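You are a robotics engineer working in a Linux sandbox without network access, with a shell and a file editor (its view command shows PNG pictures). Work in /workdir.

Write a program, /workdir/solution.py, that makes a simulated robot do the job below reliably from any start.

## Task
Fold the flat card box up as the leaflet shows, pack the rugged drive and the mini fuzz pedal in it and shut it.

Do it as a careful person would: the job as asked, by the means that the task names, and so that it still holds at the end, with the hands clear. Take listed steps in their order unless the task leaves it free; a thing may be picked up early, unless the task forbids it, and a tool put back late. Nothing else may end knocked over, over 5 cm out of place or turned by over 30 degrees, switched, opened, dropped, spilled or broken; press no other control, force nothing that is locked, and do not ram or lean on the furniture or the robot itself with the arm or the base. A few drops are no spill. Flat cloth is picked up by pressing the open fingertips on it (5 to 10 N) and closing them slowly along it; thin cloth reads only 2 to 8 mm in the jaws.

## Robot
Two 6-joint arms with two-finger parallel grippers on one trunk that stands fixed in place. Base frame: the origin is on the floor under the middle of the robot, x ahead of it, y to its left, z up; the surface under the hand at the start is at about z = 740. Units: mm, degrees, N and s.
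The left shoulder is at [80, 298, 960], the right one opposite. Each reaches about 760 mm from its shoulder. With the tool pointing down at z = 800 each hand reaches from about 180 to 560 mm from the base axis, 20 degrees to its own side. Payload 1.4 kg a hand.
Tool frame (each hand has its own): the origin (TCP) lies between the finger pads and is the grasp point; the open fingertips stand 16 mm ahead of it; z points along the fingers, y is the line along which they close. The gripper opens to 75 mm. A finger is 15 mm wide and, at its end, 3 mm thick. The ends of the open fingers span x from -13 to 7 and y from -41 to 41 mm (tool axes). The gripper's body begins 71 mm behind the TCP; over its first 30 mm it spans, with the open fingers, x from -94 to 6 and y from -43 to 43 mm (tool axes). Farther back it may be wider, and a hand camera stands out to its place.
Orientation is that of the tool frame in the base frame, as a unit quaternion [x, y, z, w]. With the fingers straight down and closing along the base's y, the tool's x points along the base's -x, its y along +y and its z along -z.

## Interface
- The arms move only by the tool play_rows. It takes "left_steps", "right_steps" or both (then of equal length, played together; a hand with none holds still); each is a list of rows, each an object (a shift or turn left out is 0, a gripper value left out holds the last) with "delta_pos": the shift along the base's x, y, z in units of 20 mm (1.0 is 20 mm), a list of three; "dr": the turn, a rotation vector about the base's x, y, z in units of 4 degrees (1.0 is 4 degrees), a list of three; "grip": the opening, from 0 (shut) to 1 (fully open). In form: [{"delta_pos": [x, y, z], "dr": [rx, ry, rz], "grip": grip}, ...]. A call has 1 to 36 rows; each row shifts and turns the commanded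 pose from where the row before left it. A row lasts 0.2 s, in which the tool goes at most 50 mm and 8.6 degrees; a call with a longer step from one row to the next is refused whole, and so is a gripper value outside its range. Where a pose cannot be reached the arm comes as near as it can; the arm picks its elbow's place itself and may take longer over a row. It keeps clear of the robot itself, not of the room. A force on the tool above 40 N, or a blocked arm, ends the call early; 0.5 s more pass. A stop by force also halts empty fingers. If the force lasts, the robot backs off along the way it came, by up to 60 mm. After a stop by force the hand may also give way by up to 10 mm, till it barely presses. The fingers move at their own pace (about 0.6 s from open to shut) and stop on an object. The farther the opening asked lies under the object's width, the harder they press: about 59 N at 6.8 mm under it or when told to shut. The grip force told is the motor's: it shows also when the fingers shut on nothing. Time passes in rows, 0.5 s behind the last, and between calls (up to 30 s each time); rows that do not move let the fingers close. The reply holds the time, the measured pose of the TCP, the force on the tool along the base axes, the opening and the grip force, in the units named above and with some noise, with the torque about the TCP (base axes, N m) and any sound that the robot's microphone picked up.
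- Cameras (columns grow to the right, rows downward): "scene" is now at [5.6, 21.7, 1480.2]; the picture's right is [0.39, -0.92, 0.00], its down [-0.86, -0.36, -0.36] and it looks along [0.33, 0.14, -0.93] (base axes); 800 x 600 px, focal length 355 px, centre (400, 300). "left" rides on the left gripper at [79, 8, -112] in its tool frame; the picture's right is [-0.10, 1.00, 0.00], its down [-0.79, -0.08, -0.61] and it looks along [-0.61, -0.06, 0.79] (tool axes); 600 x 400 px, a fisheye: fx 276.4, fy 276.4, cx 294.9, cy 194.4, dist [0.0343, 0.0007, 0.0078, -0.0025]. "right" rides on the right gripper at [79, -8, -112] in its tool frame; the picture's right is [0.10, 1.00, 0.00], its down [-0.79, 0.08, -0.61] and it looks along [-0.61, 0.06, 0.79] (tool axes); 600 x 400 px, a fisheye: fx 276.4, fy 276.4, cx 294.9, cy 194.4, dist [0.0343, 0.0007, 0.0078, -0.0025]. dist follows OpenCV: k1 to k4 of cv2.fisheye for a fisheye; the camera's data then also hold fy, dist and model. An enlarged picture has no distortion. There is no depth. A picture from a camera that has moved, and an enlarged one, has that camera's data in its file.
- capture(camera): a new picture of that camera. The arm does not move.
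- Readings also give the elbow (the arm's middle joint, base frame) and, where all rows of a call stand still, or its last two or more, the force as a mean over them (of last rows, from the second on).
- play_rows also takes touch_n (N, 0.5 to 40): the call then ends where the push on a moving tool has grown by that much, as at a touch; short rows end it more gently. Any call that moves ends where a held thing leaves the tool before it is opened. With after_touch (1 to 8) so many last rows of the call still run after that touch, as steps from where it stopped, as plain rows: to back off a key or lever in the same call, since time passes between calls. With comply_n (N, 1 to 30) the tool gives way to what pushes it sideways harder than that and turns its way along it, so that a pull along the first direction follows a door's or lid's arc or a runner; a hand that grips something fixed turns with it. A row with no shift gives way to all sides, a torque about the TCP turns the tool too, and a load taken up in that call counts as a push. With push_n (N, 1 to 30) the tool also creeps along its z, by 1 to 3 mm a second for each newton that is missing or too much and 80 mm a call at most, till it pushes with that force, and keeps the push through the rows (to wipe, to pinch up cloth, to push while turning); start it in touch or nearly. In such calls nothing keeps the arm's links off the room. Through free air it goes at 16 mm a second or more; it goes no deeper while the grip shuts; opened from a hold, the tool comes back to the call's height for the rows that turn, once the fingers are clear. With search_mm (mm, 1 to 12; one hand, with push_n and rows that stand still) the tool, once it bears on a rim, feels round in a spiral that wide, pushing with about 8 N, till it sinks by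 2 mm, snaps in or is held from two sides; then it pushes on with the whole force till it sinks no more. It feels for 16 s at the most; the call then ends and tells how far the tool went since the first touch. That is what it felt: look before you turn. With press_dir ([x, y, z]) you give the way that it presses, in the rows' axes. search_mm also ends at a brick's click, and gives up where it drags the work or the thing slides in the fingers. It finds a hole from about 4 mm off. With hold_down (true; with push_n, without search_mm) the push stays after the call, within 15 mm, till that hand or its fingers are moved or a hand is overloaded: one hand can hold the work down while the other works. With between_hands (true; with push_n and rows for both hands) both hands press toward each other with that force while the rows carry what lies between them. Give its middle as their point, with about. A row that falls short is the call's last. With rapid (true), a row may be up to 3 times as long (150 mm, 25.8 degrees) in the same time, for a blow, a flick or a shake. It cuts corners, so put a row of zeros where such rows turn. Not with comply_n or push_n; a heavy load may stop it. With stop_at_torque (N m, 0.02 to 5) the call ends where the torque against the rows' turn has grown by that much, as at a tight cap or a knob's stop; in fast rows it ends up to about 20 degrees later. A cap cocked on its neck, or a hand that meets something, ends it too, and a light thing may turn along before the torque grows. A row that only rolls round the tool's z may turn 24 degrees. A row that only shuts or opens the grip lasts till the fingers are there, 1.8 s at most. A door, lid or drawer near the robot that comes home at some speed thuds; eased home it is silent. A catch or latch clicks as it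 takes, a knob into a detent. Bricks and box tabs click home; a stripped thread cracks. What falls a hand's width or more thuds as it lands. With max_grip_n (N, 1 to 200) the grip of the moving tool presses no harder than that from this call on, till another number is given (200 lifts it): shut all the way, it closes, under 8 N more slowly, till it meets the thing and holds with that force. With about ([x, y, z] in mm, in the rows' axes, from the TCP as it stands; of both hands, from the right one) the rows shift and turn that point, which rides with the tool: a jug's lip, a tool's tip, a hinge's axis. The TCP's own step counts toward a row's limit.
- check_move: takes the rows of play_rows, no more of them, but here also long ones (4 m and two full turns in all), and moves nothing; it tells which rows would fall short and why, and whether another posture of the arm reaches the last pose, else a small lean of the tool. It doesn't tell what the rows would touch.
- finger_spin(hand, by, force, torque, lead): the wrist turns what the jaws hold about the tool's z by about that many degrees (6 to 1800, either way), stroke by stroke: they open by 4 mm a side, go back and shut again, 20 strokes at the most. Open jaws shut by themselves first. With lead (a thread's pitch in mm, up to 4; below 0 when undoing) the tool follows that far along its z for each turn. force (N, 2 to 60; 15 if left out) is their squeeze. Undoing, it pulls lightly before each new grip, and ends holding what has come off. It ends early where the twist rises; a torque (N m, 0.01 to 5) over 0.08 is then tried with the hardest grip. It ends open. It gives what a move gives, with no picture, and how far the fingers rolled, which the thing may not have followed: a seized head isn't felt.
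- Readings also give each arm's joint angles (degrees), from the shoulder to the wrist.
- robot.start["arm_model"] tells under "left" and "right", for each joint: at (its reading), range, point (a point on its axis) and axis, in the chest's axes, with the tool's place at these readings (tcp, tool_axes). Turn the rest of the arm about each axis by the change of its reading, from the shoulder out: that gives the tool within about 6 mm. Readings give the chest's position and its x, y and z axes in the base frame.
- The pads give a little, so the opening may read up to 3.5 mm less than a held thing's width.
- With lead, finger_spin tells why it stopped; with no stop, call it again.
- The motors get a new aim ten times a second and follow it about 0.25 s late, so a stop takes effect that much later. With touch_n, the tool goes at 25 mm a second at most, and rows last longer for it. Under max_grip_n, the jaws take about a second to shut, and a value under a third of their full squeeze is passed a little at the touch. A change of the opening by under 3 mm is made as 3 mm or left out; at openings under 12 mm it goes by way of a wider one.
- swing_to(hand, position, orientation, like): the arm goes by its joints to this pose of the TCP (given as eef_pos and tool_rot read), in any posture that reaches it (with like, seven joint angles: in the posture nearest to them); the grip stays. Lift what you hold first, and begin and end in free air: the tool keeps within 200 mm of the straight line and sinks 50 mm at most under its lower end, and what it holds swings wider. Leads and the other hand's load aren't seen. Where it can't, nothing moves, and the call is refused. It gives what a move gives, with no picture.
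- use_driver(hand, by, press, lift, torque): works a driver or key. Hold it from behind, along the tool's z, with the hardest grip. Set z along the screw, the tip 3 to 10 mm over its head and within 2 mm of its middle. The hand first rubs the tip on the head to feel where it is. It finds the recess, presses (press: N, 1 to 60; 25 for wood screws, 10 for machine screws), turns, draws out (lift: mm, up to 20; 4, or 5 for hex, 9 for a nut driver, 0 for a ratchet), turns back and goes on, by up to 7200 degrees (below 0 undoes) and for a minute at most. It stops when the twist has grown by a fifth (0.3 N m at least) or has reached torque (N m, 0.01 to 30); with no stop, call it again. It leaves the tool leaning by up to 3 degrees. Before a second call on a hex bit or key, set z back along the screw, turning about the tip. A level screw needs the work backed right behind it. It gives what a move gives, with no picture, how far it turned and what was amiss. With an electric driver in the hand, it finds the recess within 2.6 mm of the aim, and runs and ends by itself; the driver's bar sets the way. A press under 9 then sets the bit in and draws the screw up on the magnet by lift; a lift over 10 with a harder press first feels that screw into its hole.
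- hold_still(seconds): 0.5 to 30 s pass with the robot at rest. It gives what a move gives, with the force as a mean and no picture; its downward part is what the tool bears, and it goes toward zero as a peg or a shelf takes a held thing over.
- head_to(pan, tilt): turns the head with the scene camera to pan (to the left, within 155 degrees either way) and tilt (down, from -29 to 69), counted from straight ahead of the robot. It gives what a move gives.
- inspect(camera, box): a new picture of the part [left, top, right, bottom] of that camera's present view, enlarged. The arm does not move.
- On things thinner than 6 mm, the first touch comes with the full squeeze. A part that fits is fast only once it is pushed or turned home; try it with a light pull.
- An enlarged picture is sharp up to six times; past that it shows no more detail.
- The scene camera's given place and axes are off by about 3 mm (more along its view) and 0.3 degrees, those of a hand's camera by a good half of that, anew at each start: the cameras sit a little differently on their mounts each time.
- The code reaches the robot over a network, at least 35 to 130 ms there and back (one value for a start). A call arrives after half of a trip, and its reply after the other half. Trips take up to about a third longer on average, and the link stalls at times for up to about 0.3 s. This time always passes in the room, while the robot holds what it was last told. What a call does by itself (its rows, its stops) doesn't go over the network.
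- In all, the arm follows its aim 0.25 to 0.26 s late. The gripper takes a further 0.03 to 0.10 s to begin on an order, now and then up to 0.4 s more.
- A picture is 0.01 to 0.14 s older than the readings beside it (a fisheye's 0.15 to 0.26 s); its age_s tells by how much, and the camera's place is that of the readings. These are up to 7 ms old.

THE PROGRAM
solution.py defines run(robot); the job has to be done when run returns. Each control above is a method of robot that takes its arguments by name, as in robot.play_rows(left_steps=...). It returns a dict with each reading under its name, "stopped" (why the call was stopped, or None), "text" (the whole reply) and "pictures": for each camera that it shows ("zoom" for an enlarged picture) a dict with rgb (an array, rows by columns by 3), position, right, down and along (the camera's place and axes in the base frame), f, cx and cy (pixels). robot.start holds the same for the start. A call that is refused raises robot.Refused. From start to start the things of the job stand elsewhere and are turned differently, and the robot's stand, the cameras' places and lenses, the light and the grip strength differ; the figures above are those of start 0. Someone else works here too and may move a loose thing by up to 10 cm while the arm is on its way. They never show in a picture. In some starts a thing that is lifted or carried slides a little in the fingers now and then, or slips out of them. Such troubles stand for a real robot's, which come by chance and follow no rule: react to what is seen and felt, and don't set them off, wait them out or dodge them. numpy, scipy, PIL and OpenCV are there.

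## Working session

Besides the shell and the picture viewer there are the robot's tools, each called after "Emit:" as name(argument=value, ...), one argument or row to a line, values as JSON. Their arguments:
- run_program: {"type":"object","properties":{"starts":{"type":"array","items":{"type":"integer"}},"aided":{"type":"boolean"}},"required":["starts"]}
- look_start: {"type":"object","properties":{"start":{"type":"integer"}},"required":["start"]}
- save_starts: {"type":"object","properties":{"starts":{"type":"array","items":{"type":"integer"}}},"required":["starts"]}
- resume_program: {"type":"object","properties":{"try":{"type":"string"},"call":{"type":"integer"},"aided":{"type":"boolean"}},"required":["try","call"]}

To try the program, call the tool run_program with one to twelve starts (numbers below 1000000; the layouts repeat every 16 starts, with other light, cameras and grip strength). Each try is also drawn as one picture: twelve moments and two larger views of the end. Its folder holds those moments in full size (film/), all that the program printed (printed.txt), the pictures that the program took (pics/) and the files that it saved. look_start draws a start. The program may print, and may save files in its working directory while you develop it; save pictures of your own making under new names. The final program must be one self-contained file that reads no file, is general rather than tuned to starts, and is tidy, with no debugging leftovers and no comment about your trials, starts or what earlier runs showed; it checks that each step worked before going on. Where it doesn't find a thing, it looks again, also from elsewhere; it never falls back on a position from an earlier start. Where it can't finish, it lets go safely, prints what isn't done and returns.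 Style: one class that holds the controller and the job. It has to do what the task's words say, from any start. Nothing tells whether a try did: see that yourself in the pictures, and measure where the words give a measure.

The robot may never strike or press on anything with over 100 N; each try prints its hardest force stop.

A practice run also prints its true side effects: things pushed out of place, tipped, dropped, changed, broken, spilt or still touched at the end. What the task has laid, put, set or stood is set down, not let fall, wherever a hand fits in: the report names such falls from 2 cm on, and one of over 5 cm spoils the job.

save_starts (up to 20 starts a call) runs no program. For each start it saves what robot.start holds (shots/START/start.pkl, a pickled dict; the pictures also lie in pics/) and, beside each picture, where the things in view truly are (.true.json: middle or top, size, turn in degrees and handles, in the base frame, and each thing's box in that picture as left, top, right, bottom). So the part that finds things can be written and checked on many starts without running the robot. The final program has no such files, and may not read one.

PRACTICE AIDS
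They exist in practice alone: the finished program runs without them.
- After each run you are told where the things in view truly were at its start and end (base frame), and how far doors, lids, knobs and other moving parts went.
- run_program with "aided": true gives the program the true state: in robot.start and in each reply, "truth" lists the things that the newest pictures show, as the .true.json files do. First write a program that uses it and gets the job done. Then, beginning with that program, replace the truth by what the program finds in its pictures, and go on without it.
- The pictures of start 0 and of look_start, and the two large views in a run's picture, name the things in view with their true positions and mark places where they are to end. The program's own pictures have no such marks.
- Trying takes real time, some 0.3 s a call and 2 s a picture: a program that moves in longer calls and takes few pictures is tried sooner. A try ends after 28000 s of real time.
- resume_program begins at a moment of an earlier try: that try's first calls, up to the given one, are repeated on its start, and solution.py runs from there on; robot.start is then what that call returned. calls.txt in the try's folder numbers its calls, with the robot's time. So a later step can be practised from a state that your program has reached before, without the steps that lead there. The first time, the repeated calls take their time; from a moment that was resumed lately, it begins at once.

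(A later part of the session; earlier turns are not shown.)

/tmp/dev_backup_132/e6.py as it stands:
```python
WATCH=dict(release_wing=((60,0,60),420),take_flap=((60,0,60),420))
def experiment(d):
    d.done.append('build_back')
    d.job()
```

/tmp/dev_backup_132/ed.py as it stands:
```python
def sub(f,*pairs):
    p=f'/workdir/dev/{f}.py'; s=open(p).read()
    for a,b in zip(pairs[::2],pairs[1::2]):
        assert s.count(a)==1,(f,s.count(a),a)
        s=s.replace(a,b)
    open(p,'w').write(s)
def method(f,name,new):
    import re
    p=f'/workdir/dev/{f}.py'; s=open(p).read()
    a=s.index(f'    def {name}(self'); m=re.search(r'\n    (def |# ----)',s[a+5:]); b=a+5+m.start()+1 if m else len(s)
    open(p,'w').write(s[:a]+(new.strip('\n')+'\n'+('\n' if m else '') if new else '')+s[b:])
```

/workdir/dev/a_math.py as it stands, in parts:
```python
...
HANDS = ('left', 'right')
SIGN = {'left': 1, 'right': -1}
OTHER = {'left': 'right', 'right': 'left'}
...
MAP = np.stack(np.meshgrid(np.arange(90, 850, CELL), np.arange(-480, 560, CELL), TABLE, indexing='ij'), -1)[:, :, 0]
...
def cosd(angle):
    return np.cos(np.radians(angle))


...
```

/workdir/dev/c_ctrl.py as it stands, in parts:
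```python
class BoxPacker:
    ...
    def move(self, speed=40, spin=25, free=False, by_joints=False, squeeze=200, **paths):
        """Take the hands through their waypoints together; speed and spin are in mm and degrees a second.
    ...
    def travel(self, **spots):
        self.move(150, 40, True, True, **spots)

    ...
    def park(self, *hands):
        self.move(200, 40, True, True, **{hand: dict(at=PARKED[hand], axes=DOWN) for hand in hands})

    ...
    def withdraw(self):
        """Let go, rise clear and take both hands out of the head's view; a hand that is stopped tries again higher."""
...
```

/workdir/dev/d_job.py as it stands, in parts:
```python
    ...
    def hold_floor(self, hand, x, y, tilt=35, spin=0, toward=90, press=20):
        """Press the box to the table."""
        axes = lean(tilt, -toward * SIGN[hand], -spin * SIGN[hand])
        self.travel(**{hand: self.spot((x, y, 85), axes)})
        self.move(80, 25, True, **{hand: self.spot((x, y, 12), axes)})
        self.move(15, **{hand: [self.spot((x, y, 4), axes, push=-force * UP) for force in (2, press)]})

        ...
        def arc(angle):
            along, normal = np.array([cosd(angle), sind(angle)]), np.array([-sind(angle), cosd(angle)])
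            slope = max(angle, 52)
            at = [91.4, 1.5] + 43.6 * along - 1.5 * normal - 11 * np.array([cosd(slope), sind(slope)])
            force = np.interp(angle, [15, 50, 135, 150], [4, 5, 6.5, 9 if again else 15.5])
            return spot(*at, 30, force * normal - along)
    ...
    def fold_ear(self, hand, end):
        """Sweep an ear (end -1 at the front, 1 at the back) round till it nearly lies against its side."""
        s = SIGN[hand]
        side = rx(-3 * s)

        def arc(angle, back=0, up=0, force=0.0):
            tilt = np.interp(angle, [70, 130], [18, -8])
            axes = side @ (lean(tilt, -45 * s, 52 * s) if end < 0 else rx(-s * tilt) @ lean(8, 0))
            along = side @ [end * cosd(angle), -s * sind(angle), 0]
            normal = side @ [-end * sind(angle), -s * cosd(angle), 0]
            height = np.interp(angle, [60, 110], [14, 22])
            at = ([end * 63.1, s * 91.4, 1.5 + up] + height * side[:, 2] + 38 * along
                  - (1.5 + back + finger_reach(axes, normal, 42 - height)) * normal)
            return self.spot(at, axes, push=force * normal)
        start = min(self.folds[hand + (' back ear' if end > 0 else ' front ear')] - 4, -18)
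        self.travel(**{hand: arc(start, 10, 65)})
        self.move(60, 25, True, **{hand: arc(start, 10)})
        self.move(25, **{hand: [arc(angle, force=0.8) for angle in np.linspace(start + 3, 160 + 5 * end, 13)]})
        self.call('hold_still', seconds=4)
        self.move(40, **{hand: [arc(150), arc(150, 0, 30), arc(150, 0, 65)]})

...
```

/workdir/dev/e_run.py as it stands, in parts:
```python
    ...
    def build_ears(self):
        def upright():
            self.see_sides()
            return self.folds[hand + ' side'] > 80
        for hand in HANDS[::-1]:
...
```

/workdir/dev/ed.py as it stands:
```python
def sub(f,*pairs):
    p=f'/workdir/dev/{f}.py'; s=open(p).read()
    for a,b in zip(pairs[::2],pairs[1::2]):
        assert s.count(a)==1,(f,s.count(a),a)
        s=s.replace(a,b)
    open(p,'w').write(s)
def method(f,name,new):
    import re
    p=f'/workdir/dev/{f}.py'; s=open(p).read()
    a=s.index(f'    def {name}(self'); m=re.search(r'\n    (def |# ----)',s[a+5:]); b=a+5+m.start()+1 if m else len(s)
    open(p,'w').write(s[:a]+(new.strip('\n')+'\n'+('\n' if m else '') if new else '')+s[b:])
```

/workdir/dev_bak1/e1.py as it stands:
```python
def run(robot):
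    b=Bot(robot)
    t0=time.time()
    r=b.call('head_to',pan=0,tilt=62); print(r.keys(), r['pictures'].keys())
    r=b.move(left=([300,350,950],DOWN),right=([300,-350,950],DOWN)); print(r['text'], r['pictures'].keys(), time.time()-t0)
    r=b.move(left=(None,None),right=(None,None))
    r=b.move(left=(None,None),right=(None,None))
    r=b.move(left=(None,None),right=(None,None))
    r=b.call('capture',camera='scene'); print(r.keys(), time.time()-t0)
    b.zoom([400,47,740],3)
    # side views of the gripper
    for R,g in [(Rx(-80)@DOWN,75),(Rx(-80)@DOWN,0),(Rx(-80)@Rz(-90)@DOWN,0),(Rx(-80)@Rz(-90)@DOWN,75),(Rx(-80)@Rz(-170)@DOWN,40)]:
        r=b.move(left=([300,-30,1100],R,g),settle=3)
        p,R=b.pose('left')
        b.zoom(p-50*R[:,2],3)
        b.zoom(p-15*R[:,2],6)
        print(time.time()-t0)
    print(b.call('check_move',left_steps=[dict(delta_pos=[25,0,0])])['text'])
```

```bash
cd /workdir && cat dev/c_ctrl.py; cat dev/e6.py; cat dev/e1.py; cat dev/bad.sh dev/rg.sh
```

```text
class BoxPacker:
    """The controller for the two soft arms and their cameras, and the job that they do."""

    def __init__(self, robot):
        self.robot = robot
        self.now = robot.start
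        self.clicks = 0
        self.aim = {hand: self.read_pose(hand) for hand in HANDS}
        self.opening = {hand: 75.0 for hand in HANDS}
        self.push = {hand: np.zeros(3) for hand in HANDS}
        self.planned, self.commanded, self.sent = {}, {}, {}
        self.way = {hand: np.zeros(6) for hand in HANDS}
        self.drag = {hand: np.ones(6) for hand in HANDS}
        self.doubt = {hand: np.diag([0.3] * 3 + [0.01] * 3 + [0.1**2] * 6) for hand in HANDS}
        self.eased = {hand: True for hand in HANDS}
        self.errors = {hand: np.zeros(15) for hand in HANDS}
        self.sightings = {hand: [] for hand in HANDS}
        self.scene_shift = np.zeros(3)
        self.overview = self.box = self.bench = self.room = self.berth = self.edge = None
        self.items = {}
        self.slides = {name: 0 for name in ITEMS}
        self.folds = {name: 0.0 for name in PANELS if name != 'floor'}

    # ---- readings

    def call(self, name, **arguments):
        reply = getattr(self.robot, name)(**arguments)
        if 'left_eef_pos' in reply:
            self.now = reply
        self.clicks += reply['text'].count('click')
        return reply

    def read_pose(self, hand):
        return np.array(self.now[hand + '_eef_pos']), Rotation.from_quat(self.now[hand + '_tool_rot']).as_matrix()

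    def joints(self, hand):
        told = np.delete(self.now[hand + '_joint angles'], 2)
        fine = inverse(hand, *self.read_pose(hand))
        return fine if np.all(abs(fine - told) < 1) else told

    def true_tcp(self, hand, q, way, errors):
        tcp, axes = forward(hand, q + errors[:6] - BACKLASH * way)
        return tcp + errors[6:9], axes

    def tip(self, hand):
        """Where the point between the fingertips truly is, and the tool's axes."""
        tcp, axes = self.true_tcp(hand, self.joints(hand), self.way[hand], self.errors[hand])
        return tcp + axes @ TCP_TO_TIP, axes

    def joints_for(self, hand, tip, axes):
        errors = self.errors[hand]
        return inverse(hand, tip - axes @ TCP_TO_TIP - errors[6:9], axes) - errors[:6]

    def reaches(self, hand, tip, axes, margin=3):
        q = self.joints_for(hand, tip, axes)
        return bool(np.all(q > JOINT_LOW + margin) and np.all(q < JOINT_HIGH - margin) and q[2] > 22 + 2 * margin
                    and body_gap(tip, axes) > 2 * margin)

    def clears_robot(self, hand, points):
        """Ask whether the open hand keeps clear of the robot through these waypoints, with some mm to spare."""
        poses = [self.aim[hand]] + [forward(hand, self.joints_for(hand, point['at'] - [7, 0, 0], point['axes']))
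                                    for point in points]
        rows = [dict(delta_pos=((at - last) / 20).tolist(), dr=(turn_of(axes @ old.T) / 4).tolist(), grip=1)
                for (last, old), (at, axes) in zip(poses, poses[1:])]
        return 'fall short' not in self.call('check_move', **{hand + '_steps': rows})['text']

    def bearing(self, hand, at):
        return atand(at[1] - SIGN[hand] * 300, at[0] - 60)

    def stretch(self, hand, at):
        return np.hypot(at[1] - SIGN[hand] * 300, at[0] - 60)

    def leaning(self, hand, points, least=0):
        """The tool leaning along the arm just enough to reach all these points."""
        bearing = self.bearing(hand, np.mean(points, 0))
        for tilt in range(least, 51, 5):
            axes = lean(tilt, bearing, bearing)
            if all(self.reaches(hand, point, axes, 7) for point in points):
                return axes
        return None

    def stretched(self, hand, at, axes):
        """The tool's axes, leant a little along the arm if the point is otherwise just too far."""
        for tilt in range(9):
            leant = turn(rz(self.bearing(hand, at)) @ [0, -tilt, 0]) @ axes
            if self.joints_for(hand, at, leant)[2] > JOINT_LOW[2] + 4:
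                return leant
        return axes

    # ---- motion

    def lead(self, hand, q, way, push):
        """How far each joint's command must lie ahead of it to overcome its friction and to give the push."""
        ahead = friction(q) * self.drag[hand] * way
        if push.any():
            ahead += np.degrees(np.degrees(jacobian(hand, q).T @ push) / 1000 / STIFFNESS)
        return ahead

    def learn(self, hand, wanted, way):
        """Kalman update of the commanded pose and the joints' friction from where a free move ended."""
        q = self.joints(hand)
        tcp, axes = forward(hand, q)
        ahead = [forward(hand, q + step) for step in 0.01 * np.eye(6)]
        rates = np.array([np.r_[at - tcp, turn_of(turned @ axes.T)] for at, turned in ahead]).T / 0.01
        slid = abs(way) == 1
        model = np.c_[np.linalg.inv(rates), -np.diag(friction(q) * way)][slid]
        noise = np.diag(np.array([0.12, 0.2, 0.25, 0.3, 0.2, 0.2])[slid]**2)
        gain = self.doubt[hand] @ model.T @ np.linalg.inv(model @ self.doubt[hand] @ model.T + noise)
        change = gain @ np.clip(q - wanted, -2.5, 2.5)[slid]
        self.doubt[hand] -= gain @ model @ self.doubt[hand]
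        self.aim[hand] = self.aim[hand][0] + change[:3], turn(change[3:6]) @ self.aim[hand][1]
        self.drag[hand] += change[6:]

    def move(self, speed=40, spin=25, free=False, by_joints=False, squeeze=200, **paths):
        """Take the hands through their waypoints together; speed and spin are in mm and degrees a second.

        A waypoint holds any of: at (fingertip), axes, gap (opening, mm) and push (force, N)."""
        paths = {hand: path if isinstance(path, list) else [path] for hand, path in paths.items()}
        state, track = {}, {hand: [] for hand in paths}
        for hand in paths:
            at, axes = self.planned[hand][:2] if self.push[hand].any() else self.tip(hand)
            state[hand] = dict(at=at, axes=axes, gap=self.opening[hand], push=self.push[hand])
        for k in range(max(map(len, paths.values()))):
            goals = {hand: {**state[hand], **(path[k] if k < len(path) else {})} for hand, path in paths.items()}
            seconds = 0
            for hand, goal in goals.items():
                goal['axes'] = self.stretched(hand, goal['at'], goal['axes'])
                seconds = max(seconds, np.linalg.norm(goal['at'] - state[hand]['at']) / speed, goal.pop('seconds', 0),
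                              np.linalg.norm(turn_of(goal['axes'] @ state[hand]['axes'].T)) / spin,
                              abs(goal['gap'] - state[hand]['gap']) / 100,
                              np.linalg.norm(goal['push'] - state[hand]['push']) / 25)
            count = max(1, int(np.ceil(seconds / 0.2 - 0.2)))
            for hand, goal in goals.items():
                old = state[hand]
                swing = turn_of(goal['axes'] @ old['axes'].T)
                ends = [self.joints_for(hand, end['at'], end['axes']) for end in (old, goal)]
                for part in np.arange(1, count + 1) / count:
                    at, gap, push = (old[key] + part * (goal[key] - old[key]) for key in ('at', 'gap', 'push'))
                    q = (ends[0] + part * (ends[1] - ends[0]) if by_joints
                         else self.joints_for(hand, at, turn(part * swing) @ old['axes']))
                    if not (np.all(q > JOINT_LOW - 2) and np.all(q < JOINT_HIGH + 2)):
                        raise RuntimeError(f'the {hand} hand does not reach {np.round(at)} {q}')
                    track[hand].append((q, gap, push))
            state = goals
        for steps in track.values():
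            steps += steps[-1:] * (2 if speed > 80 else 1 if free else 0)
        try:
            self.play(track, free, squeeze)
        except RuntimeError:
            self.push = {hand: np.zeros(3) for hand in HANDS}
            raise
        for hand, goal in state.items():
            self.planned[hand] = goal['at'], goal['axes'], track[hand][-1][0]
            if len({gap for _, gap, _ in track[hand][-3:]}) == 1:
                self.await_fingers(hand)

    def await_fingers(self, hand):
        """Wait while the fingers are neither at their opening nor pressing on anything."""
        for _ in range(4):
            if abs(self.width(hand) - self.opening[hand]) > 4 and self.now[hand + '_finger_force'] < 1:
                self.note('AWAIT', hand, self.width(hand), self.opening[hand])
                self.call('hold_still', seconds=0.5)

    def play(self, track, free, squeeze):
        """Send joint tracks as rows, each joint led by its friction. An idle arm is eased into its friction."""
        commands, ends = {}, {}
        count = max(map(len, track.values()))
        for hand in HANDS:
            q = self.joints(hand)
            if hand in track:
                slack, way = self.way[hand], np.zeros(6)
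                last = q - BACKLASH * slack
                if self.push[hand].any():
                    last, way = self.planned[hand][2], slack * (not self.eased[hand])
                commands[hand] = []
                for q, gap, push in track[hand]:
                    way, slack = (np.clip(old + (q - last) / 0.08, -1, 1) for old in (way, slack))
                    last, motor = q, q + BACKLASH * slack
                    commands[hand].append((motor + self.lead(hand, q, way, push), gap))
                ends[hand] = motor, way
                self.way[hand], self.push[hand], self.eased[hand] = slack, push, False
            elif not self.eased[hand]:
                commands[hand] = [(q + self.lead(hand, q, np.zeros(6), self.push[hand]), self.opening[hand])] * count
                self.eased[hand] = True
        self.commanded.update({hand: commands[hand][-1] for hand in commands})
        if self.send(commands, squeeze, 0 if free else 2) and free:
            for hand in ends:
                self.learn(hand, *ends[hand])

    def rows_for(self, commands):
        """The rows that take the commanded poses through these joint angles, and which command each row serves."""
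        rows, served = {hand: [] for hand in commands}, []
        for k, together in enumerate(zip(*commands.values())):
            steps = {}
            for hand, (q, gap) in zip(commands, together):
                tcp, axes = forward(hand, np.clip(q, JOINT_LOW + 0.5, JOINT_HIGH - 0.5))
                while body_gap(tcp + axes @ TCP_TO_TIP, axes, max(gap, self.opening[hand])) < 5:
                    tcp[0] += 1
                steps[hand] = tcp - self.aim[hand][0], turn_of(axes @ self.aim[hand][1].T), gap
                self.aim[hand] = tcp, axes
            parts = 1 + int(max(max(np.linalg.norm(shift) / 49, np.linalg.norm(swing) / 8.5)
                                for shift, swing, _ in steps.values()))
            for hand, (shift, swing, gap) in steps.items():
                row = dict(delta_pos=(shift / parts / 20).tolist(), dr=(swing / parts / 4).tolist())
                if gap != self.sent.get(hand):
                    row['grip'] = float(np.clip(gap / 75, 0, 1))
                    self.opening[hand] = self.sent[hand] = gap
                rows[hand] += [row] * parts
            served += [k] * parts
        return rows, served

    def send(self, commands, squeeze, jolts):
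        """Play joint commands, going on after so many stops by force; tells whether all went as commanded."""
        rows, served = self.rows_for(commands)
        whole = True
        for first in range(0, len(served), 36):
            reply = self.call('play_rows', max_grip_n=squeeze,
                              **{hand + '_steps': rows[hand][first:first + 36] for hand in rows})
            if reply['stopped']:
                for hand in HANDS:
                    self.aim[hand], self.eased[hand] = self.read_pose(hand), False
                    self.doubt[hand] += np.diag([30.0] * 3 + [1.0] * 3 + [0] * 6)
                self.sent = {}
                # Card that gives way in the jaws also counts as a lost thing; callers check their grip themselves.
                jolts -= 'left the tool' not in reply['stopped']
                if jolts < 0:
                    raise RuntimeError(reply['stopped'])
                row = re.search(r'row (\d+)', reply['stopped'])
                done = served[min(first + (int(row[1]) if row else 36), len(served)) - 1]
                rest = {hand: commands.get(hand, [self.commanded[hand]] * (served[-1] + 1))[done:] for hand in HANDS}
                for hand, steps in rest.items():
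                    steps[:0] = [(q, steps[0][1]) for q in np.linspace(self.joints(hand), steps[0][0], 5)[1:-1]]
                self.send(rest, squeeze, jolts)
                return False
            for hand in rows:
                self.doubt[hand] += np.diag([0.15] * 3 + [0.001] * 3 + [0] * 6)
                if hand + ' hand out of reach' in reply['text']:
                    self.anchor(hand)
                    whole = False
        return whole

    def anchor(self, hand):
        """After rows that fell short the commanded pose is unknown: command the present one outright."""
        tcp, axes = self.aim[hand] = self.read_pose(hand)
        self.eased[hand], self.sent = False, {}
        try:
            self.call('swing_to', hand=hand, position=tcp.tolist(), like=list(self.now[hand + '_joint angles']),
                      orientation=Rotation.from_matrix(axes).as_quat().tolist())
        except self.robot.Refused:
            self.doubt[hand] += np.diag([100.0] * 3 + [9.0] * 3 + [0] * 6)

    def go(self, hand, at, axes, gap=None, speed=60, spin=30, by_joints=False, within=None, push=None):
        """Move through free air; with within, correct until the fingertip is that near."""
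        point = dict(at=np.asarray(at, float), axes=axes, gap=self.opening[hand] if gap is None else gap,
                     push=np.zeros(3))
        self.move(speed, spin, True, by_joints, **{hand: dict(point)})
        for _ in range(3 if within else 0):
            if np.linalg.norm(self.tip(hand)[0] - at) < within:
                break
            self.move(speed, spin, True, **{hand: dict(point, seconds=0.4)})

    def follow(self, hand, points, within=3.5, most=6, speed=20):
        """Go through waypoints against a load, pushing up to most N harder where the fingertip stays behind."""
        extra = 0
        for point in points:
            way = point.pop('way', point['push'])
            way = way / np.linalg.norm(way)
            for _ in range(4):
                self.move(speed, **{hand: dict(point, push=point['push'] + extra * way)})
                lack = (point['at'] + FLEX * self.push[hand] - self.tip(hand)[0]) @ way
                extra = np.clip(extra + np.clip(0.2 * lack, -1.5, 1.5), 0.5 - point['push'] @ way, most)
                if lack < within:
                    break

    def travel(self, **spots):
        self.move(150, 40, True, True, **spots)

    def rise(self, hand, height=85):
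        """Take the push off and go straight up, drawing in as far as the arm's reach needs."""
        at, axes = self.tip(hand)
        above = np.r_[at[:2], max(at[2], TABLE + height)]
        for _ in range(20):
            if not self.joints_for(hand, above, axes)[2] > 24:
                above -= rz(self.bearing(hand, at)) @ [5, 0, 0]
        self.move(80, 25, **{hand: [dict(at=at, axes=axes, push=0 * UP), dict(at=above)]})

    def width(self, hand):
        return self.now[hand + '_gripper_width']

    def park(self, *hands):
        self.move(200, 40, True, True, **{hand: dict(at=PARKED[hand], axes=DOWN) for hand in hands})

    def let_go(self, hand):
        """Open the jaws, and draw them off a panel that they held."""
        at, axes = self.tip(hand)
        path = [dict(gap=min(self.width(hand) + 35, 75)), dict(seconds=0.4)]
        if self.width(hand) < 12 and self.reaches(hand, at - 45 * axes[:, 2], axes, 0):
            path.append(dict(at=at - 45 * axes[:, 2], push=0 * UP))
        if 1 < self.width(hand) < 70:
            self.move(**{hand: path})

    def withdraw(self):
        """Let go, rise clear and take both hands out of the head's view; a hand that is stopped tries again higher."""
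        for height in (110, 150, 190):
            busy = [hand for hand in HANDS if np.linalg.norm(self.tip(hand)[0] - PARKED[hand]) > 60]
            for hand in sorted(busy, key=lambda name: -self.push[name][2]):
                try:
                    self.let_go(hand)
                    self.rise(hand, height)
                    self.park(hand)
                except (RuntimeError, self.robot.Refused) as trouble:
                    print(f'withdrawing the {hand} hand: {trouble}')

    # ---- the box's frame

    def on_box(self, x, y, z=0.0):
        return placed(self.box, [x, y, z])

    def in_box(self, point):
        return unplaced(self.box, point)

    def fingertip(self, hand, finger):
        at, axes = self.tip(hand)
        return self.in_box(at + finger * self.width(hand) / 2 * axes[:, 1])

    def spot(self, at, axes, gap=0, finger=0, push=(0, 0, 0), **more):
        """A waypoint from the box's frame; finger +1 or -1 puts that one of the open fingers at the point."""
        axes = rz(self.box[2]) @ axes
        return dict(at=self.on_box(*at) - finger * gap / 2 * axes[:, 1], axes=axes, gap=gap,
                    push=rz(self.box[2]) @ push, **more)

WATCH=dict(fold_ear=((0,0,30),330))
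def experiment(d):
    d.job('build_front')
def experiment(d):
    d.job()
#!/bin/bash
[ "${1:-1}" -gt 12 ] && { echo "count of last runs, max 12"; exit; }
# only troubles, failed checks and the last line of the last N runs
cd /workdir; dev/brief.sh ${1:-1} | grep -E "##|False|TROUBLE|EXC|STOPPED|shutting|^[0-9]+:[0-9]+$" | cut -c1-${W:-150}
#!/bin/bash
# rg.sh run from to [pattern] : compact log lines of a call range
cd /workdir; awk -v a=$2 -v b=$3 '$1>=a && $1<=b' runs/$1/log.txt | grep -Ev "MARK| flute " | grep -E "${4:-.}" | sed -E 's/ +/ /g; s/\[ /[/g; s/ \]/]/g; s/ mv//; s/\.[0-9]?([] ])/\1/g' | { [ -z "$F" ] && sed -E 's/ F \[[^]]*\]//' || cat; } | cut -c1-${W:-110}
```

```bash
cd /workdir && ls runs | tail -20; cat dev/brief.sh; grep -E "MARK|TROUBLE|check|False|True" runs/134_start1002/log.txt | cut -c1-200 | head -50; cat dev/z_dev.py
```

```text
129_start45
130_start45
131_start45
132_start45
133_start1000
133_start1001
133_start1002
133_start1003
133_start1004
133_start1005
133_start1006
133_start1007
133_start1008
133_start1009
133_start1010
133_start1011
134_start1002
134_start64
134_start65
134_start74
#!/bin/bash
# brief.sh N : one line per attempt of the last N runs
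cd /workdir; for d in $(ls -d runs/* | tail -${1:-1}); do echo "## $d"; grep -E "TROUBLE|CHECK|EXC|STOPPED" $d/log.txt | grep -v "left the tool" | python3 -c "
import sys,re
last={}
for l in sys.stdin:
    l=l.rstrip()
    if 'STOPPED' in l: l=re.sub(r'stopped in |the force on the tool passed its limit| \(the readings.*','',l)
    elif 'CHECK' in l:
        h,rest=re.match(r'(.*? (?:True|False|pic))(.*)',l).groups(); kv=dict(re.findall(r'(\w+)=(\S+)',rest)); b=re.search(r'box (\[.*?\])',rest)
        l=h.replace('CHECK ','').replace(' the','')+' '+' '.join(f'{k}={v}' for k,v in kv.items() if max(abs(int(a)-int(c)) for a,c in zip(v.split('/'),last.get(k,'0/0').split('/')))>2)+(' '+str([round(float(x)) for x in b[1][1:-1].split()]).replace(' ','') if b else ''); last.update(kv)
    else: l=re.sub(r\"\('(move|play|send|attempt|job|experiment|act2?|<lambda>|check2)', \d+\),? ?|RuntimeError|'\",'',l)
    print(l[:170])
"; done; date +%H:%M
0 === MARK survey t 0.0
37 === MARK prepare t 56.1
43 === MARK a1 t 56.1
67 CHECK making room for the blank False box [505.  239.5 -55.9] err [-2.   0.5  0.1] t0
67 === MARK a2 t 93.7
79 CHECK making room for the blank False box [505.  239.4 -55.9] err [-2.   0.4  0.1] t0
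79 === MARK a3 t 114.5
108 CHECK making room for the blank False box [505.  239.4 -55.9] err [-2.   0.4  0.1] t0
108 === MARK a4 t 162.6
132 CHECK making room for the blank False box [404.4  88.6  -7.4] err [-2.6 -1.4 -0.4] t0
132 === MARK a5 t 204.7
147 CHECK making room for the blank False box [402.4  78.9  -3.2] err [-2.6 -1.1 -0.2] t0
147 === MARK a6 t 229.1
163 CHECK making room for the blank True box [402.2  76.4  -2. ] err [-2.8 -0.6 -0. ] t0
203 === MARK build_sides t 324.2
203 === MARK a7 t 324.2
222 CHECK folding the left side up False ls=9/0 box [402.3  74.9  -1.3] err [-2.7 -2.1  0.7] t0
222 === MARK a8 t 351.4
266 CHECK folding the left side up True ls=86/87 lf=-14/-14 lb=-14/-14 box [402.4  76.   -1.2] err [-2.6 -0.  -0.2] t0
266 === MARK a9 t 428.3
286 CHECK folding the right side up False ls=86/84 lf=-14/-14 lb=-14/-14 box [402.5  68.1  -0.6] err [-2.5 -1.9  0.4] t0
286 === MARK a10 t 457.6
306 CHECK folding the right side up False ls=86/84 lf=-14/-14 lb=-14/-12 box [403.1  61.7  -0.3] err [-2.9 -1.3  0.7] t0
306 === MARK a11 t 487.4
325 CHECK folding the right side up False ls=85/86 lf=-14/-13 lb=-14/-14 box [403.8  57.1  -0.8] err [-2.2  0.1  0.2] t0
325 === MARK a12 t 515.5
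371 CHECK folding the right side up True ls=85/84 rs=-0/92 lf=-14/-14 rf=-37/-37 lb=-14/-13 rb=1/-38 box [403.5  51.6   0. ] err [-2.5 -1.4  0. ] t0
371 === MARK build_ears t 594.9
371 === MARK a13 t 594.9
377 === MARK a14 t 594.9
394 CHECK making room for the blank True ls=85/84 rs=-0/92 lf=-14/-14 rf=-37/-37 lb=-14/-13 rb=1/-38 box [403.3  67.2  -0.4] err [-2.7  0.2 -0.4] t0
420 CHECK turning the right ears in True ls=85/83 rs=79/80 lf=-14/-15 rf=73/73 lb=-14/-13 rb=96/95 box [407.   68.1   2.8] err [-3.  -1.9  0.8] t0
420 === MARK a15 t 687.2
451 CHECK turning the left ears in True ls=85/85 rs=79/77 lf=84/84 rf=73/72 lb=94/95 rb=96/97 box [407.   69.    1.9] err [-3.   0.  -0.1] t0
451 === MARK a16 t 748.3
463 CHECK righting the left side True ls=86/86 rs=79/78 lf=84/84 rf=73/72 lb=94/95 rb=96/96 box [406.6  67.8   2.2] err [-2.4 -1.2  0.2] t0
463 === MARK a17 t 778.1
475 CHECK righting the right side True ls=86/86 rs=79/91 lf=84/84 rf=73/73 lb=94/95 rb=96/97 box [406.5  67.8   2.2] err [-2.5 -1.2  0.2] t0
475 === MARK build_front t 807.9
475 === MARK end t 807.9

STRICT=False; WATCH={}; TRIES=None
import sys, pickle, base64, traceback, zlib
np.set_printoptions(precision=1, suppress=True, linewidth=220)
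SHORT={'left side':'ls','right side':'rs','left front ear':'lf','right front ear':'rf','left back ear':'lb','right back ear':'rb','front wall':'F','wall top':'T','inner wall':'I','back wall':'B','lid':'L','lid flap':'fl','left lid wing':'lw','right lid wing':'rw'}
def hull(h,q,g=0):
    L,A=links(h,q); M=MIRROR if h=='right' else np.eye(3); f=M@rz(-q[0])@ry(q[1]+q[2]+q[3]-180)@[40,0,0]; t=L[4]+A@TCP_TO_TIP
    S=[(L[2],40),(L[3],40),(L[2]+f,45),(L[3]+f,45),((L[2]+L[3])/2+f,45),(.25*L[1]+.75*L[2],35)]+[(t+A@p,r) for p,r in (([-41,0,-145],36),([-65,0,-102],45),([-18,0,-102],45),([-25,g/2,-60],28),([-5,g/2,-25],14),([82,SIGN[h]*8,-128],28),([-25,-g/2,-60],28),([-5,-g/2,-25],14))]
    return np.array([p for p,r in S]),np.array([r for p,r in S])
def clearance(ql,qr,gl=0,gr=0):
    (a,ra),(b,rb)=hull('left',ql,gl),hull('right',qr,gr); g=np.linalg.norm(a[:,None]-b,axis=2)-ra[:,None]-rb
    return round(g.min()),*map(int,np.unravel_index(g.argmin(),g.shape))
class Dev(BoxPacker):
    def clear(self,track):
        n=max(map(len,track.values())); out=[]
        for lead in (0,1):
            def row(h,k):
                q,g,p=track[h][k] if h in track else (self.joints(h),self.opening[h],self.push[h])
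                w=np.clip((q-(track[h][k-1][0] if k else self.joints(h)))/.08,-1,1) if h in track else np.zeros(6)
                return q+lead*self.lead(h,q,w,p),g
            out.append(min(clearance(l[0],r[0],l[1],r[1]) for l,r in ((row('left',k),row('right',k)) for k in range(n))))
        return out
    def play(self,track,*a):
        c=self.clear(track)
        if c[0][0]<12 or c[1][0]<0: self.note('CLEAR',c)
        return super().play(track,*a)
    def __init__(self, robot):
        super().__init__(robot)
        self.n=0; self.truth={t['name']:t for t in robot.start.get('truth') or []}; self.states={}; self.shots=[]
        self.out=open('log.txt','w'); self.seen={}; self.done=[]
        if STATE:
            self.__dict__.update(pickle.loads(zlib.decompress(base64.b64decode(STATE))))
            if self.room is not None: self.room=np.float32(self.room); self.berth=self.room*0+80 if self.berth is None else np.float32(self.berth)
    def note(self,*a):
        print(self.n,*[round(x,1) if isinstance(x,float) else x for x in a],file=self.out,flush=True)
    def dump(self,full=False):
        d={k:v for k,v in self.__dict__.items() if k not in('robot','now','out','states','shots')}
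        for k in 'room','berth':
            if d[k] is not None: d[k]=np.uint8(np.clip(d[k],0,80)) if full else None
        if d['overview']: d['overview']={k:v for k,v in d['overview'].items() if np.ndim(v)<2 or k=='axes'}
        return pickle.dumps(d)
    def mark(self,name):
        self.states[name]=(self.n,self.dump(True)); pickle.dump(self.states,open('states.pkl','wb')); self.note('=== MARK',name,'t',self.now['t'])
    def call(self,name,**kw):
        r=super().call(name,**kw); self.n+=1
        if r['stopped']: self.note('STOPPED',r['stopped'])
        extra=[l for l in r['text'].split('\n') if not l.startswith(('t:','left_','right_','left joints','right joints','chest','head pan','taken','stops so far','stopped in')) and 'times; it has' not in l]
        if extra: self.note('TEXT',extra)
        if STRICT and (r['stopped'] and 'left the tool' not in r['stopped'] or 'leant' in r['text'] or 'out of reach' in r['text']): raise RuntimeError('stop')
        if r.get('pictures'):
            self.seen={t['name']:t for t in r.get('truth') or []}; self.truth.update(self.seen)
            for k,c in r['pictures'].items():
                self.shots.append(dict(n=self.n,cam=k,truth=self.seen,now={a:b for a,b in self.now.items() if a not in('pictures','truth','text')},state=self.dump()))
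            pickle.dump(self.shots,open('shots.pkl','wb'))
        return r
    def move(self,*a,**kw):
        super().move(*a,**kw); r=self.now
        if VERBOSE:
            for h in HANDS:
                if h in kw:
                    w=[x for x in (kw[h] if isinstance(kw[h],list) else [kw[h]]) if 'at' in x]
                    p=self.tip(h)[0]; B=rz(self.box[2]) if self.box is not None else np.eye(3)
                    self.note('  mv',sys._getframe(1).f_code.co_name.replace('bear_on','lock_front'),h[0],self.in_box(p) if self.box is not None else p,'err',(p-w[-1]['at'])@B if w else '','F',np.array(r[h+'_ft_force'])@B,'w',r[h+'_gripper_width'])
        if sys._getframe(1).f_code.co_name in WATCH: self.snap('',*WATCH[sys._getframe(1).f_code.co_name])
    def attempt(self,what,act,check,*a):
        def act2():
            self.k=getattr(self,'k',0)+1; self.mark(f'a{self.k}'); self.note('TRY',what)
            try: act()
            except RuntimeError as e: self.note('TROUBLE',[(f.name,f.lineno) for f in traceback.extract_tb(e.__traceback__)][1:],repr(e)); self.snap('trouble'); raise
        def check2():
            ok=check(); self.note('CHECK',what,ok if not isinstance(ok,dict) else 'pic',self.versus()); return ok
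        return super().attempt(what,act2,check2,*([TRIES] if TRIES else a))
    def versus(self):
        N={'front wall':'front','wall top':'top','inner wall':'inner','back wall':'back','lid flap':'flap','left lid wing':'left wing','right lid wing':'right wing'}
        out=[]
        for k,v in SHORT.items():
            t=self.truth.get('flat card box '+k); e=self.folds[N.get(k,k)]
            if (t and abs(t['now'])>2 or e): out.append(f"{v}={t['now'] if t else 0:.0f}/{e:.0f}")
        b=self.truth.get('flat card box')
        if b and self.box is not None: out.append(f"box {self.box} err {self.box-[*b['centre'][:2],b['yaw']+90]} t{b['tilt']}")
        return ' '.join(out)
    def job(self,until=None):
        for stage in self.stages().values():
            n=stage.__name__
            if n in self.done: continue
            self.mark(n)
            if n==until: return
            stage(); self.done.append(n)
    def tell(self,full=False):
        b=self.seen.get('flat card box'); now={SHORT[k[14:]]:round(t['now']) for k,t in sorted(self.seen.items()) if k[14:] in SHORT}
        if b: now['box']=f"{[int(x) for x in b['centre']]},{b['yaw']+90:.0f},t{b['tilt']}"
        old=self.__dict__.setdefault('told',{}); out=' '.join(f'{k}={v}' for k,v in now.items() if v!=(0 if full else old.get(k,0))); old.update(now); return out
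    def fin(self,h,finger=0):
        p,A=self.tip(h); return self.in_box(p+finger*A[:,1]*self.now[h+'_gripper_width']/2),np.array(self.now[h+'_ft_force'])@rz(self.box[2])
    def cheat(self):
        self.look(self.on_box(0,0,20),330); t=self.seen.get('flat card box')
        if t: self.box=np.array([*t['centre'][:2],t['yaw']+90])+self.off
        self.note('CHEAT',self.tell(True))
    def peek(self,at=(0,0,20),span=330):
        self.look(self.on_box(*at),span); return self.tell()
    def snap(self,label='',at=(0,0,20),span=330,cam=None,box=None):
        if cam and box: self.call('inspect',camera=cam,box=box)
        elif cam: self.call('capture',camera=cam)
        else: self.look(self.on_box(*at),span)
        self.note('SNAP',label,self.tell())

def run(robot):
    d=Dev(robot)
    try: experiment(d)
    except Exception as e: d.note('EXC',[(f.name,f.lineno) for f in traceback.extract_tb(e.__traceback__)][1:],repr(e)); print('EXC')
    d.mark('end')
```

```bash
cd /workdir && python3 - <<'E'
exec(open('dev/ed.py').read())
sub('d_job', """        self.travel(**{hand: arc(start, 10, 65)})
        self.move(60, 25, True, **{hand: arc(start, 10)})
""", """        outside = 8 + 44 * cosd(min(self.folds[hand + ' side'], 90) - 12)
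        self.travel(**{hand: arc(start, outside, 65)})
        self.move(60, 25, True, **{hand: arc(start, outside)})
""")
sub('e_run', "return self.folds[hand + ' side'] > 80", "return self.folds[hand + ' side'] > 72")
E
echo "def experiment(d):
    d.job()" > dev/e1.py; python3 dev/mk.py dev/e1.py
```

```text
Traceback (most recent call last):
  File "/workdir/dev/mk.py", line 11, in <module>
    os.chdir('/tmp'); G={}; exec(compile(open('/workdir/solution.py').read(),'sol','exec'),G); H=G['HANDS']
                            ~~~~^^^^^^^^^^^^^^^^^^^^^^^^^^^^^^^^^^^^^^^^^^^^^^^^^^^^^^^^^^^^^
  File "sol", line 1830, in <module>
  File "<string>", line 19, in survey
  File "<string>", line 843, in find_blank
  File "<string>", line 657, in look
  File "<string>", line 15, in call
IndexError: pop from empty list
```

```bash
cd /workdir && cat dev/mk.py; cat dev/mkfinal.py; ls dev; sed -n 1822,1835p solution.py | cut -c1-200
```

```text
# mk.py experiment.py [run mark] : builds solution.py; prints the call number to resume from
import sys,pickle,base64,glob,zlib
src=''.join(open(f).read() for f in sorted(glob.glob('/workdir/dev/[a-z]_*.py')))
st=''
if len(sys.argv)>2:
    n,s=pickle.load(open(glob.glob(f'/workdir/runs/{sys.argv[2]}*')[0]+'/states.pkl','rb'))[sys.argv[3]]; st=base64.b64encode(zlib.compress(s)).decode(); print('resume call',n)
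open('/workdir/solution.py','w').write(src+f'\nSTATE={st!r}\nVERBOSE=True\n'+open(sys.argv[1]).read())
# offline dry run: perfect tracking, no pictures
import os,numpy as np
if not os.environ.get('NODRY'):
  os.chdir('/tmp'); G={}; exec(compile(open('/workdir/solution.py').read(),'sol','exec'),G); H=G['HANDS']
  now={h+k:v for h in H for k,v in (('_eef_pos',[300,G['SIGN'][h]*300,1000]),('_tool_rot',[0,1,0,0]),('_gripper_width',2.2),('_finger_force',0),('_ft_force',[0,0,0]),('_wrist_torque',[0,0,0]))}; now.update(t=0,stopped=None,text='')
  class R: start=now; Refused=KeyError
  class Dry(G['Dev']):
    def joints(s,h): return s.planned[h][2] if h in s.planned else np.array([0,10,80,85,90,0.])
    def call(s,*a,**k): return now
    def look(s,*a,**k): pass
    cheat=snap=anchor=sight_item=see_lid=see_sides=find_box=find_item=check_grip=job=look
    def mark(s,n): s.last=n
    def note(s,*a): pass
    def tell(s,*a): return ''
    def play(s,track,*a):
        import traceback; fr=[f for f in traceback.extract_stack() if f.filename=='sol' and f.name not in('move','travel','follow','go')][-1]; w=(fr.name,fr.lineno)
        c=s.clear(track)
        if (c[0][0]<8 or c[1][0]<-5) and (w,0) not in said: said.add((w,0)); print('DRY clear',c,w)
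        for h in track:
            s.push[h],s.opening[h]=track[h][-1][2],track[h][-1][1]
            for q,g,_ in track[h]:
                t,A=s.true_tcp(h,q,0,s.errors[h]); t=t+A@G['TCP_TO_TIP']
                if 'SWEEP' in G: G['SWEEP'].append((fr.name,h,t,A,g))
                if not s.reaches(h,t,A,2) and (w,1) not in said: said.add((w,1)); print('DRY reach',h,w,q.round(),t.round())
        return now
  said=set(); G['VERBOSE']=False
  try: G['experiment'](Dry(R))
  except Exception as e:
    import traceback; print('DRY EXC',[(f.name,f.lineno) for f in traceback.extract_tb(e.__traceback__)][1:],repr(e))
import glob,re
src=''.join(open(f).read() for f in sorted(glob.glob('/workdir/dev/[a-e]_*.py')))
src=''.join(l for l in src.splitlines(True) if not re.match(r'\s*self\.(note|snap)\(|\s*self\.score =',l))
src=src.replace(' {np.round(at)} {q}',' {np.round(at)}')
assert not re.search(r'\.note|\.snap|self\.score|truth',src)
open('/workdir/solution.py','w').write(src); open('/workdir/dev/final.py','w').write(src)
print(len(src.splitlines()),'lines; longest',max(map(len,src.splitlines())))
a_math.py
b_card.py
bad.sh
box0.py
brief.sh
c_ctrl.py
c_see.py
c_take.py
cal4.pkl
chk2.pkl
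chk3.pkl
d_job.py
data.py
dry.py
dryall.py
e1.py
e10.py
e11.py
e12.py
e13.py
e14.py
e2.py
e3.py
e4.py
e5.py
e6.py
e7.py
e8.py
e9.py
e_run.py
ed.py
final.py
final_133.py
lib0.py
lk.sh
logs.sh
mk.py
mkfinal.py
mont.py
old_job1.txt
plan.py
pry.sh
replay.py
rg.sh
roommap.py
show.sh
sn.sh
sweep.py
t1.py
t10.py
t11.py
t2.py
t3.py
t4.py
t5.py
t6.py
t7.py
t8.py
t9.py
t_plan.py
tr.sh
v1.py
v2.py
when.py
z_dev.py
    return min(99,int((np.linalg.norm(hull[ok,:2]-brush,axis=1)-8-r).min()))
def carry(name,hand,start,pitch,way,height,floor=0):
    out.append(f"{'P' if floor else 'A'}{name[0]}{hand[0]}{pitch} c{clr(start,pitch)}"+('' if floor else f" {np.int32(way[-1])} c{clr(way[-1],pitch)}")); b.items[name]=way[-1]
def note(*a):
    if a[0]=='aside': out.append(f'{a[2]:.0f}')
    if a[0]=='slide': out.append(f'slide{np.int32(a[2][:2])}'); b.items[cur][:2]=a[2][:2]
b.note=note; b.carry=carry; b.clears_robot=lambda *a:True; b.travel=b.go=b.move=lambda *a,**k:0
for r in sys.argv[1:]:
    r=r.split('/')[-1]; b.items={}; b.slides={n:0 for n in ITEMS}; b.scene_shift=np.zeros(3); survey(r); L=int(r.split('start')[1])%16; brush=np.array(CAD[L])+(136,345); out=[]
    for _ in range(6):
        names=sorted(filter(b.in_the_way,ITEMS),key=lambda n:b.items[n][0])
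        if names: cur=names[0]; b.set_aside(cur)
    b.choose_bench(20); b.box=b.bench.copy()
    for cur in ITEMS:
```

```bash
cd /workdir && mv dev/t_plan.py dev/tplan.py && ls dev/[a-z]_*.py && python3 dev/mk.py dev/e1.py && head -30 dev/dryall.py
```

```text
dev/a_math.py
dev/b_card.py
dev/c_ctrl.py
dev/c_see.py
dev/c_take.py
dev/d_job.py
dev/e_run.py
dev/z_dev.py
def experiment(d):
  for bench in ([390,72,0],[370,92,0],[408,72,0],[414,82,3]):
    d.bench=np.array(bench,float); d.room=np.full(MAP.shape[:2],80.); d.edge=200; print(bench)
    for f,a in [('pry',('left',(0,135),-90,0,18)),('pry',('right',(0,-135),90,0,18)),('fold_side',('left',)),('fold_side',('right',)),('nudge_side',('left',)),('nudge_side',('right',)),
      ('ears',('left',)),('ears',('right',)),('pry',('left',(-157.7,10),0,-90,34,13)),('raise_front',()),('raise_front',(0,)),('raise_front',(25,)),('lock_front',()),('bend_back',()),('crease_flap',()),('fold_lid_parts',()),('shut_lid',())]:
        d.box=np.array(bench,float); d.folds.update(back=46 if f!='fold_lid_parts' else 12,lid=5,flap=52); d.park(*HANDS)
        if bench[0]<380 and f not in ('bend_back','crease_flap','fold_lid_parts','shut_lid'): continue
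        try:
            if f=='ears':
                d.hold_floor(OTHER[a[0]], -8, -22 * SIGN[a[0]], 33, 15); d.fold_ear(a[0],SIGN[a[0]]); d.fold_ear(a[0],-SIGN[a[0]])
            else: getattr(d,f)(*a)
            d.withdraw()
        except RuntimeError as e: print('  ',f,a,e)
```

```bash
cd /workdir && cat > dev/e7.py <<'E'
def experiment(d):
  for bench in ([386,52,0],[386,92,0],[408,72,0],[410,92,5]):
   for side in (90,78,57):
    d.bench=np.array(bench,float); d.room=np.full(MAP.shape[:2],80.); d.edge=200; print(bench,side)
    for h in HANDS:
        d.box=np.array(bench,float); d.folds[h+' side']=side; d.folds[h+' front ear']=d.folds[h+' back ear']=-38; d.park(*HANDS)
        try:
            d.hold_floor(OTHER[h], -8, -22 * SIGN[h], 33, 15); d.fold_ear(h,SIGN[h]); d.fold_ear(h,-SIGN[h]); d.withdraw()
        except RuntimeError as e: print('  ',h,e)
E
python3 dev/mk.py dev/e7.py; python3 dev/mk.py dev/e1.py; grep -n "def in_the_way" -A14 dev/c_*.py
```

```text
[386, 52, 0] 90
[386, 52, 0] 78
[386, 52, 0] 57
[386, 92, 0] 90
[386, 92, 0] 78
[386, 92, 0] 57
[408, 72, 0] 90
[408, 72, 0] 78
[408, 72, 0] 57
[410, 92, 5] 90
DRY reach right ('fold_ear', 1228) [35. 78. 24. 66. 86. 32.] [486.  45. 763.]
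DRY reach right ('fold_ear', 1230) [41. 70. 25. 79. 99. 35.] [452.  32. 830.]
DRY reach right ('let_go', 607) [41. 70. 25. 79. 99. 35.] [452.  32. 830.]
DRY reach right ('rise', 592) [41. 70. 25. 79. 99. 35.] [452.  32. 830.]
[410, 92, 5] 78
[410, 92, 5] 57
dev/c_take.py:116:    def in_the_way(self, name):
dev/c_take.py-117-        return bool((covered([self.item_area(name)]) & self.work_area()).any())
dev/c_take.py-118-
dev/c_take.py-119-    def free_places(self, name, hand):
dev/c_take.py-120-        """The places beside the work area where this hand could lay an item, as cost and pose, the best first."""
dev/c_take.py-121-        room = np.minimum(self.room_for(name), distances(~self.work_area()) + 6)
dev/c_take.py-122-        places = []
dev/c_take.py-123-        for x, y, _ in MAP[::3, ::3][room[::3, ::3] > 50]:
dev/c_take.py-124-            stretch = self.stretch(hand, (x, y))
dev/c_take.py-125-            if SIGN[hand] * (y - self.bench[1]) < 0 or not 150 < stretch < 600 or x < 250:
dev/c_take.py-126-                continue
dev/c_take.py-127-            way = np.linspace(self.items[name][:2], (x, y), 30)
dev/c_take.py-128-            blocked = np.mean(sample(self.room, on_map(way)) < 3)
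dev/c_take.py-129-            cost = (np.linalg.norm(way[-1] - way[0]) * (0.05 + 0.4 * blocked)
dev/c_take.py-130-                    + max(stretch - 470, 0) / 4 + max(285 - x, 0))
```

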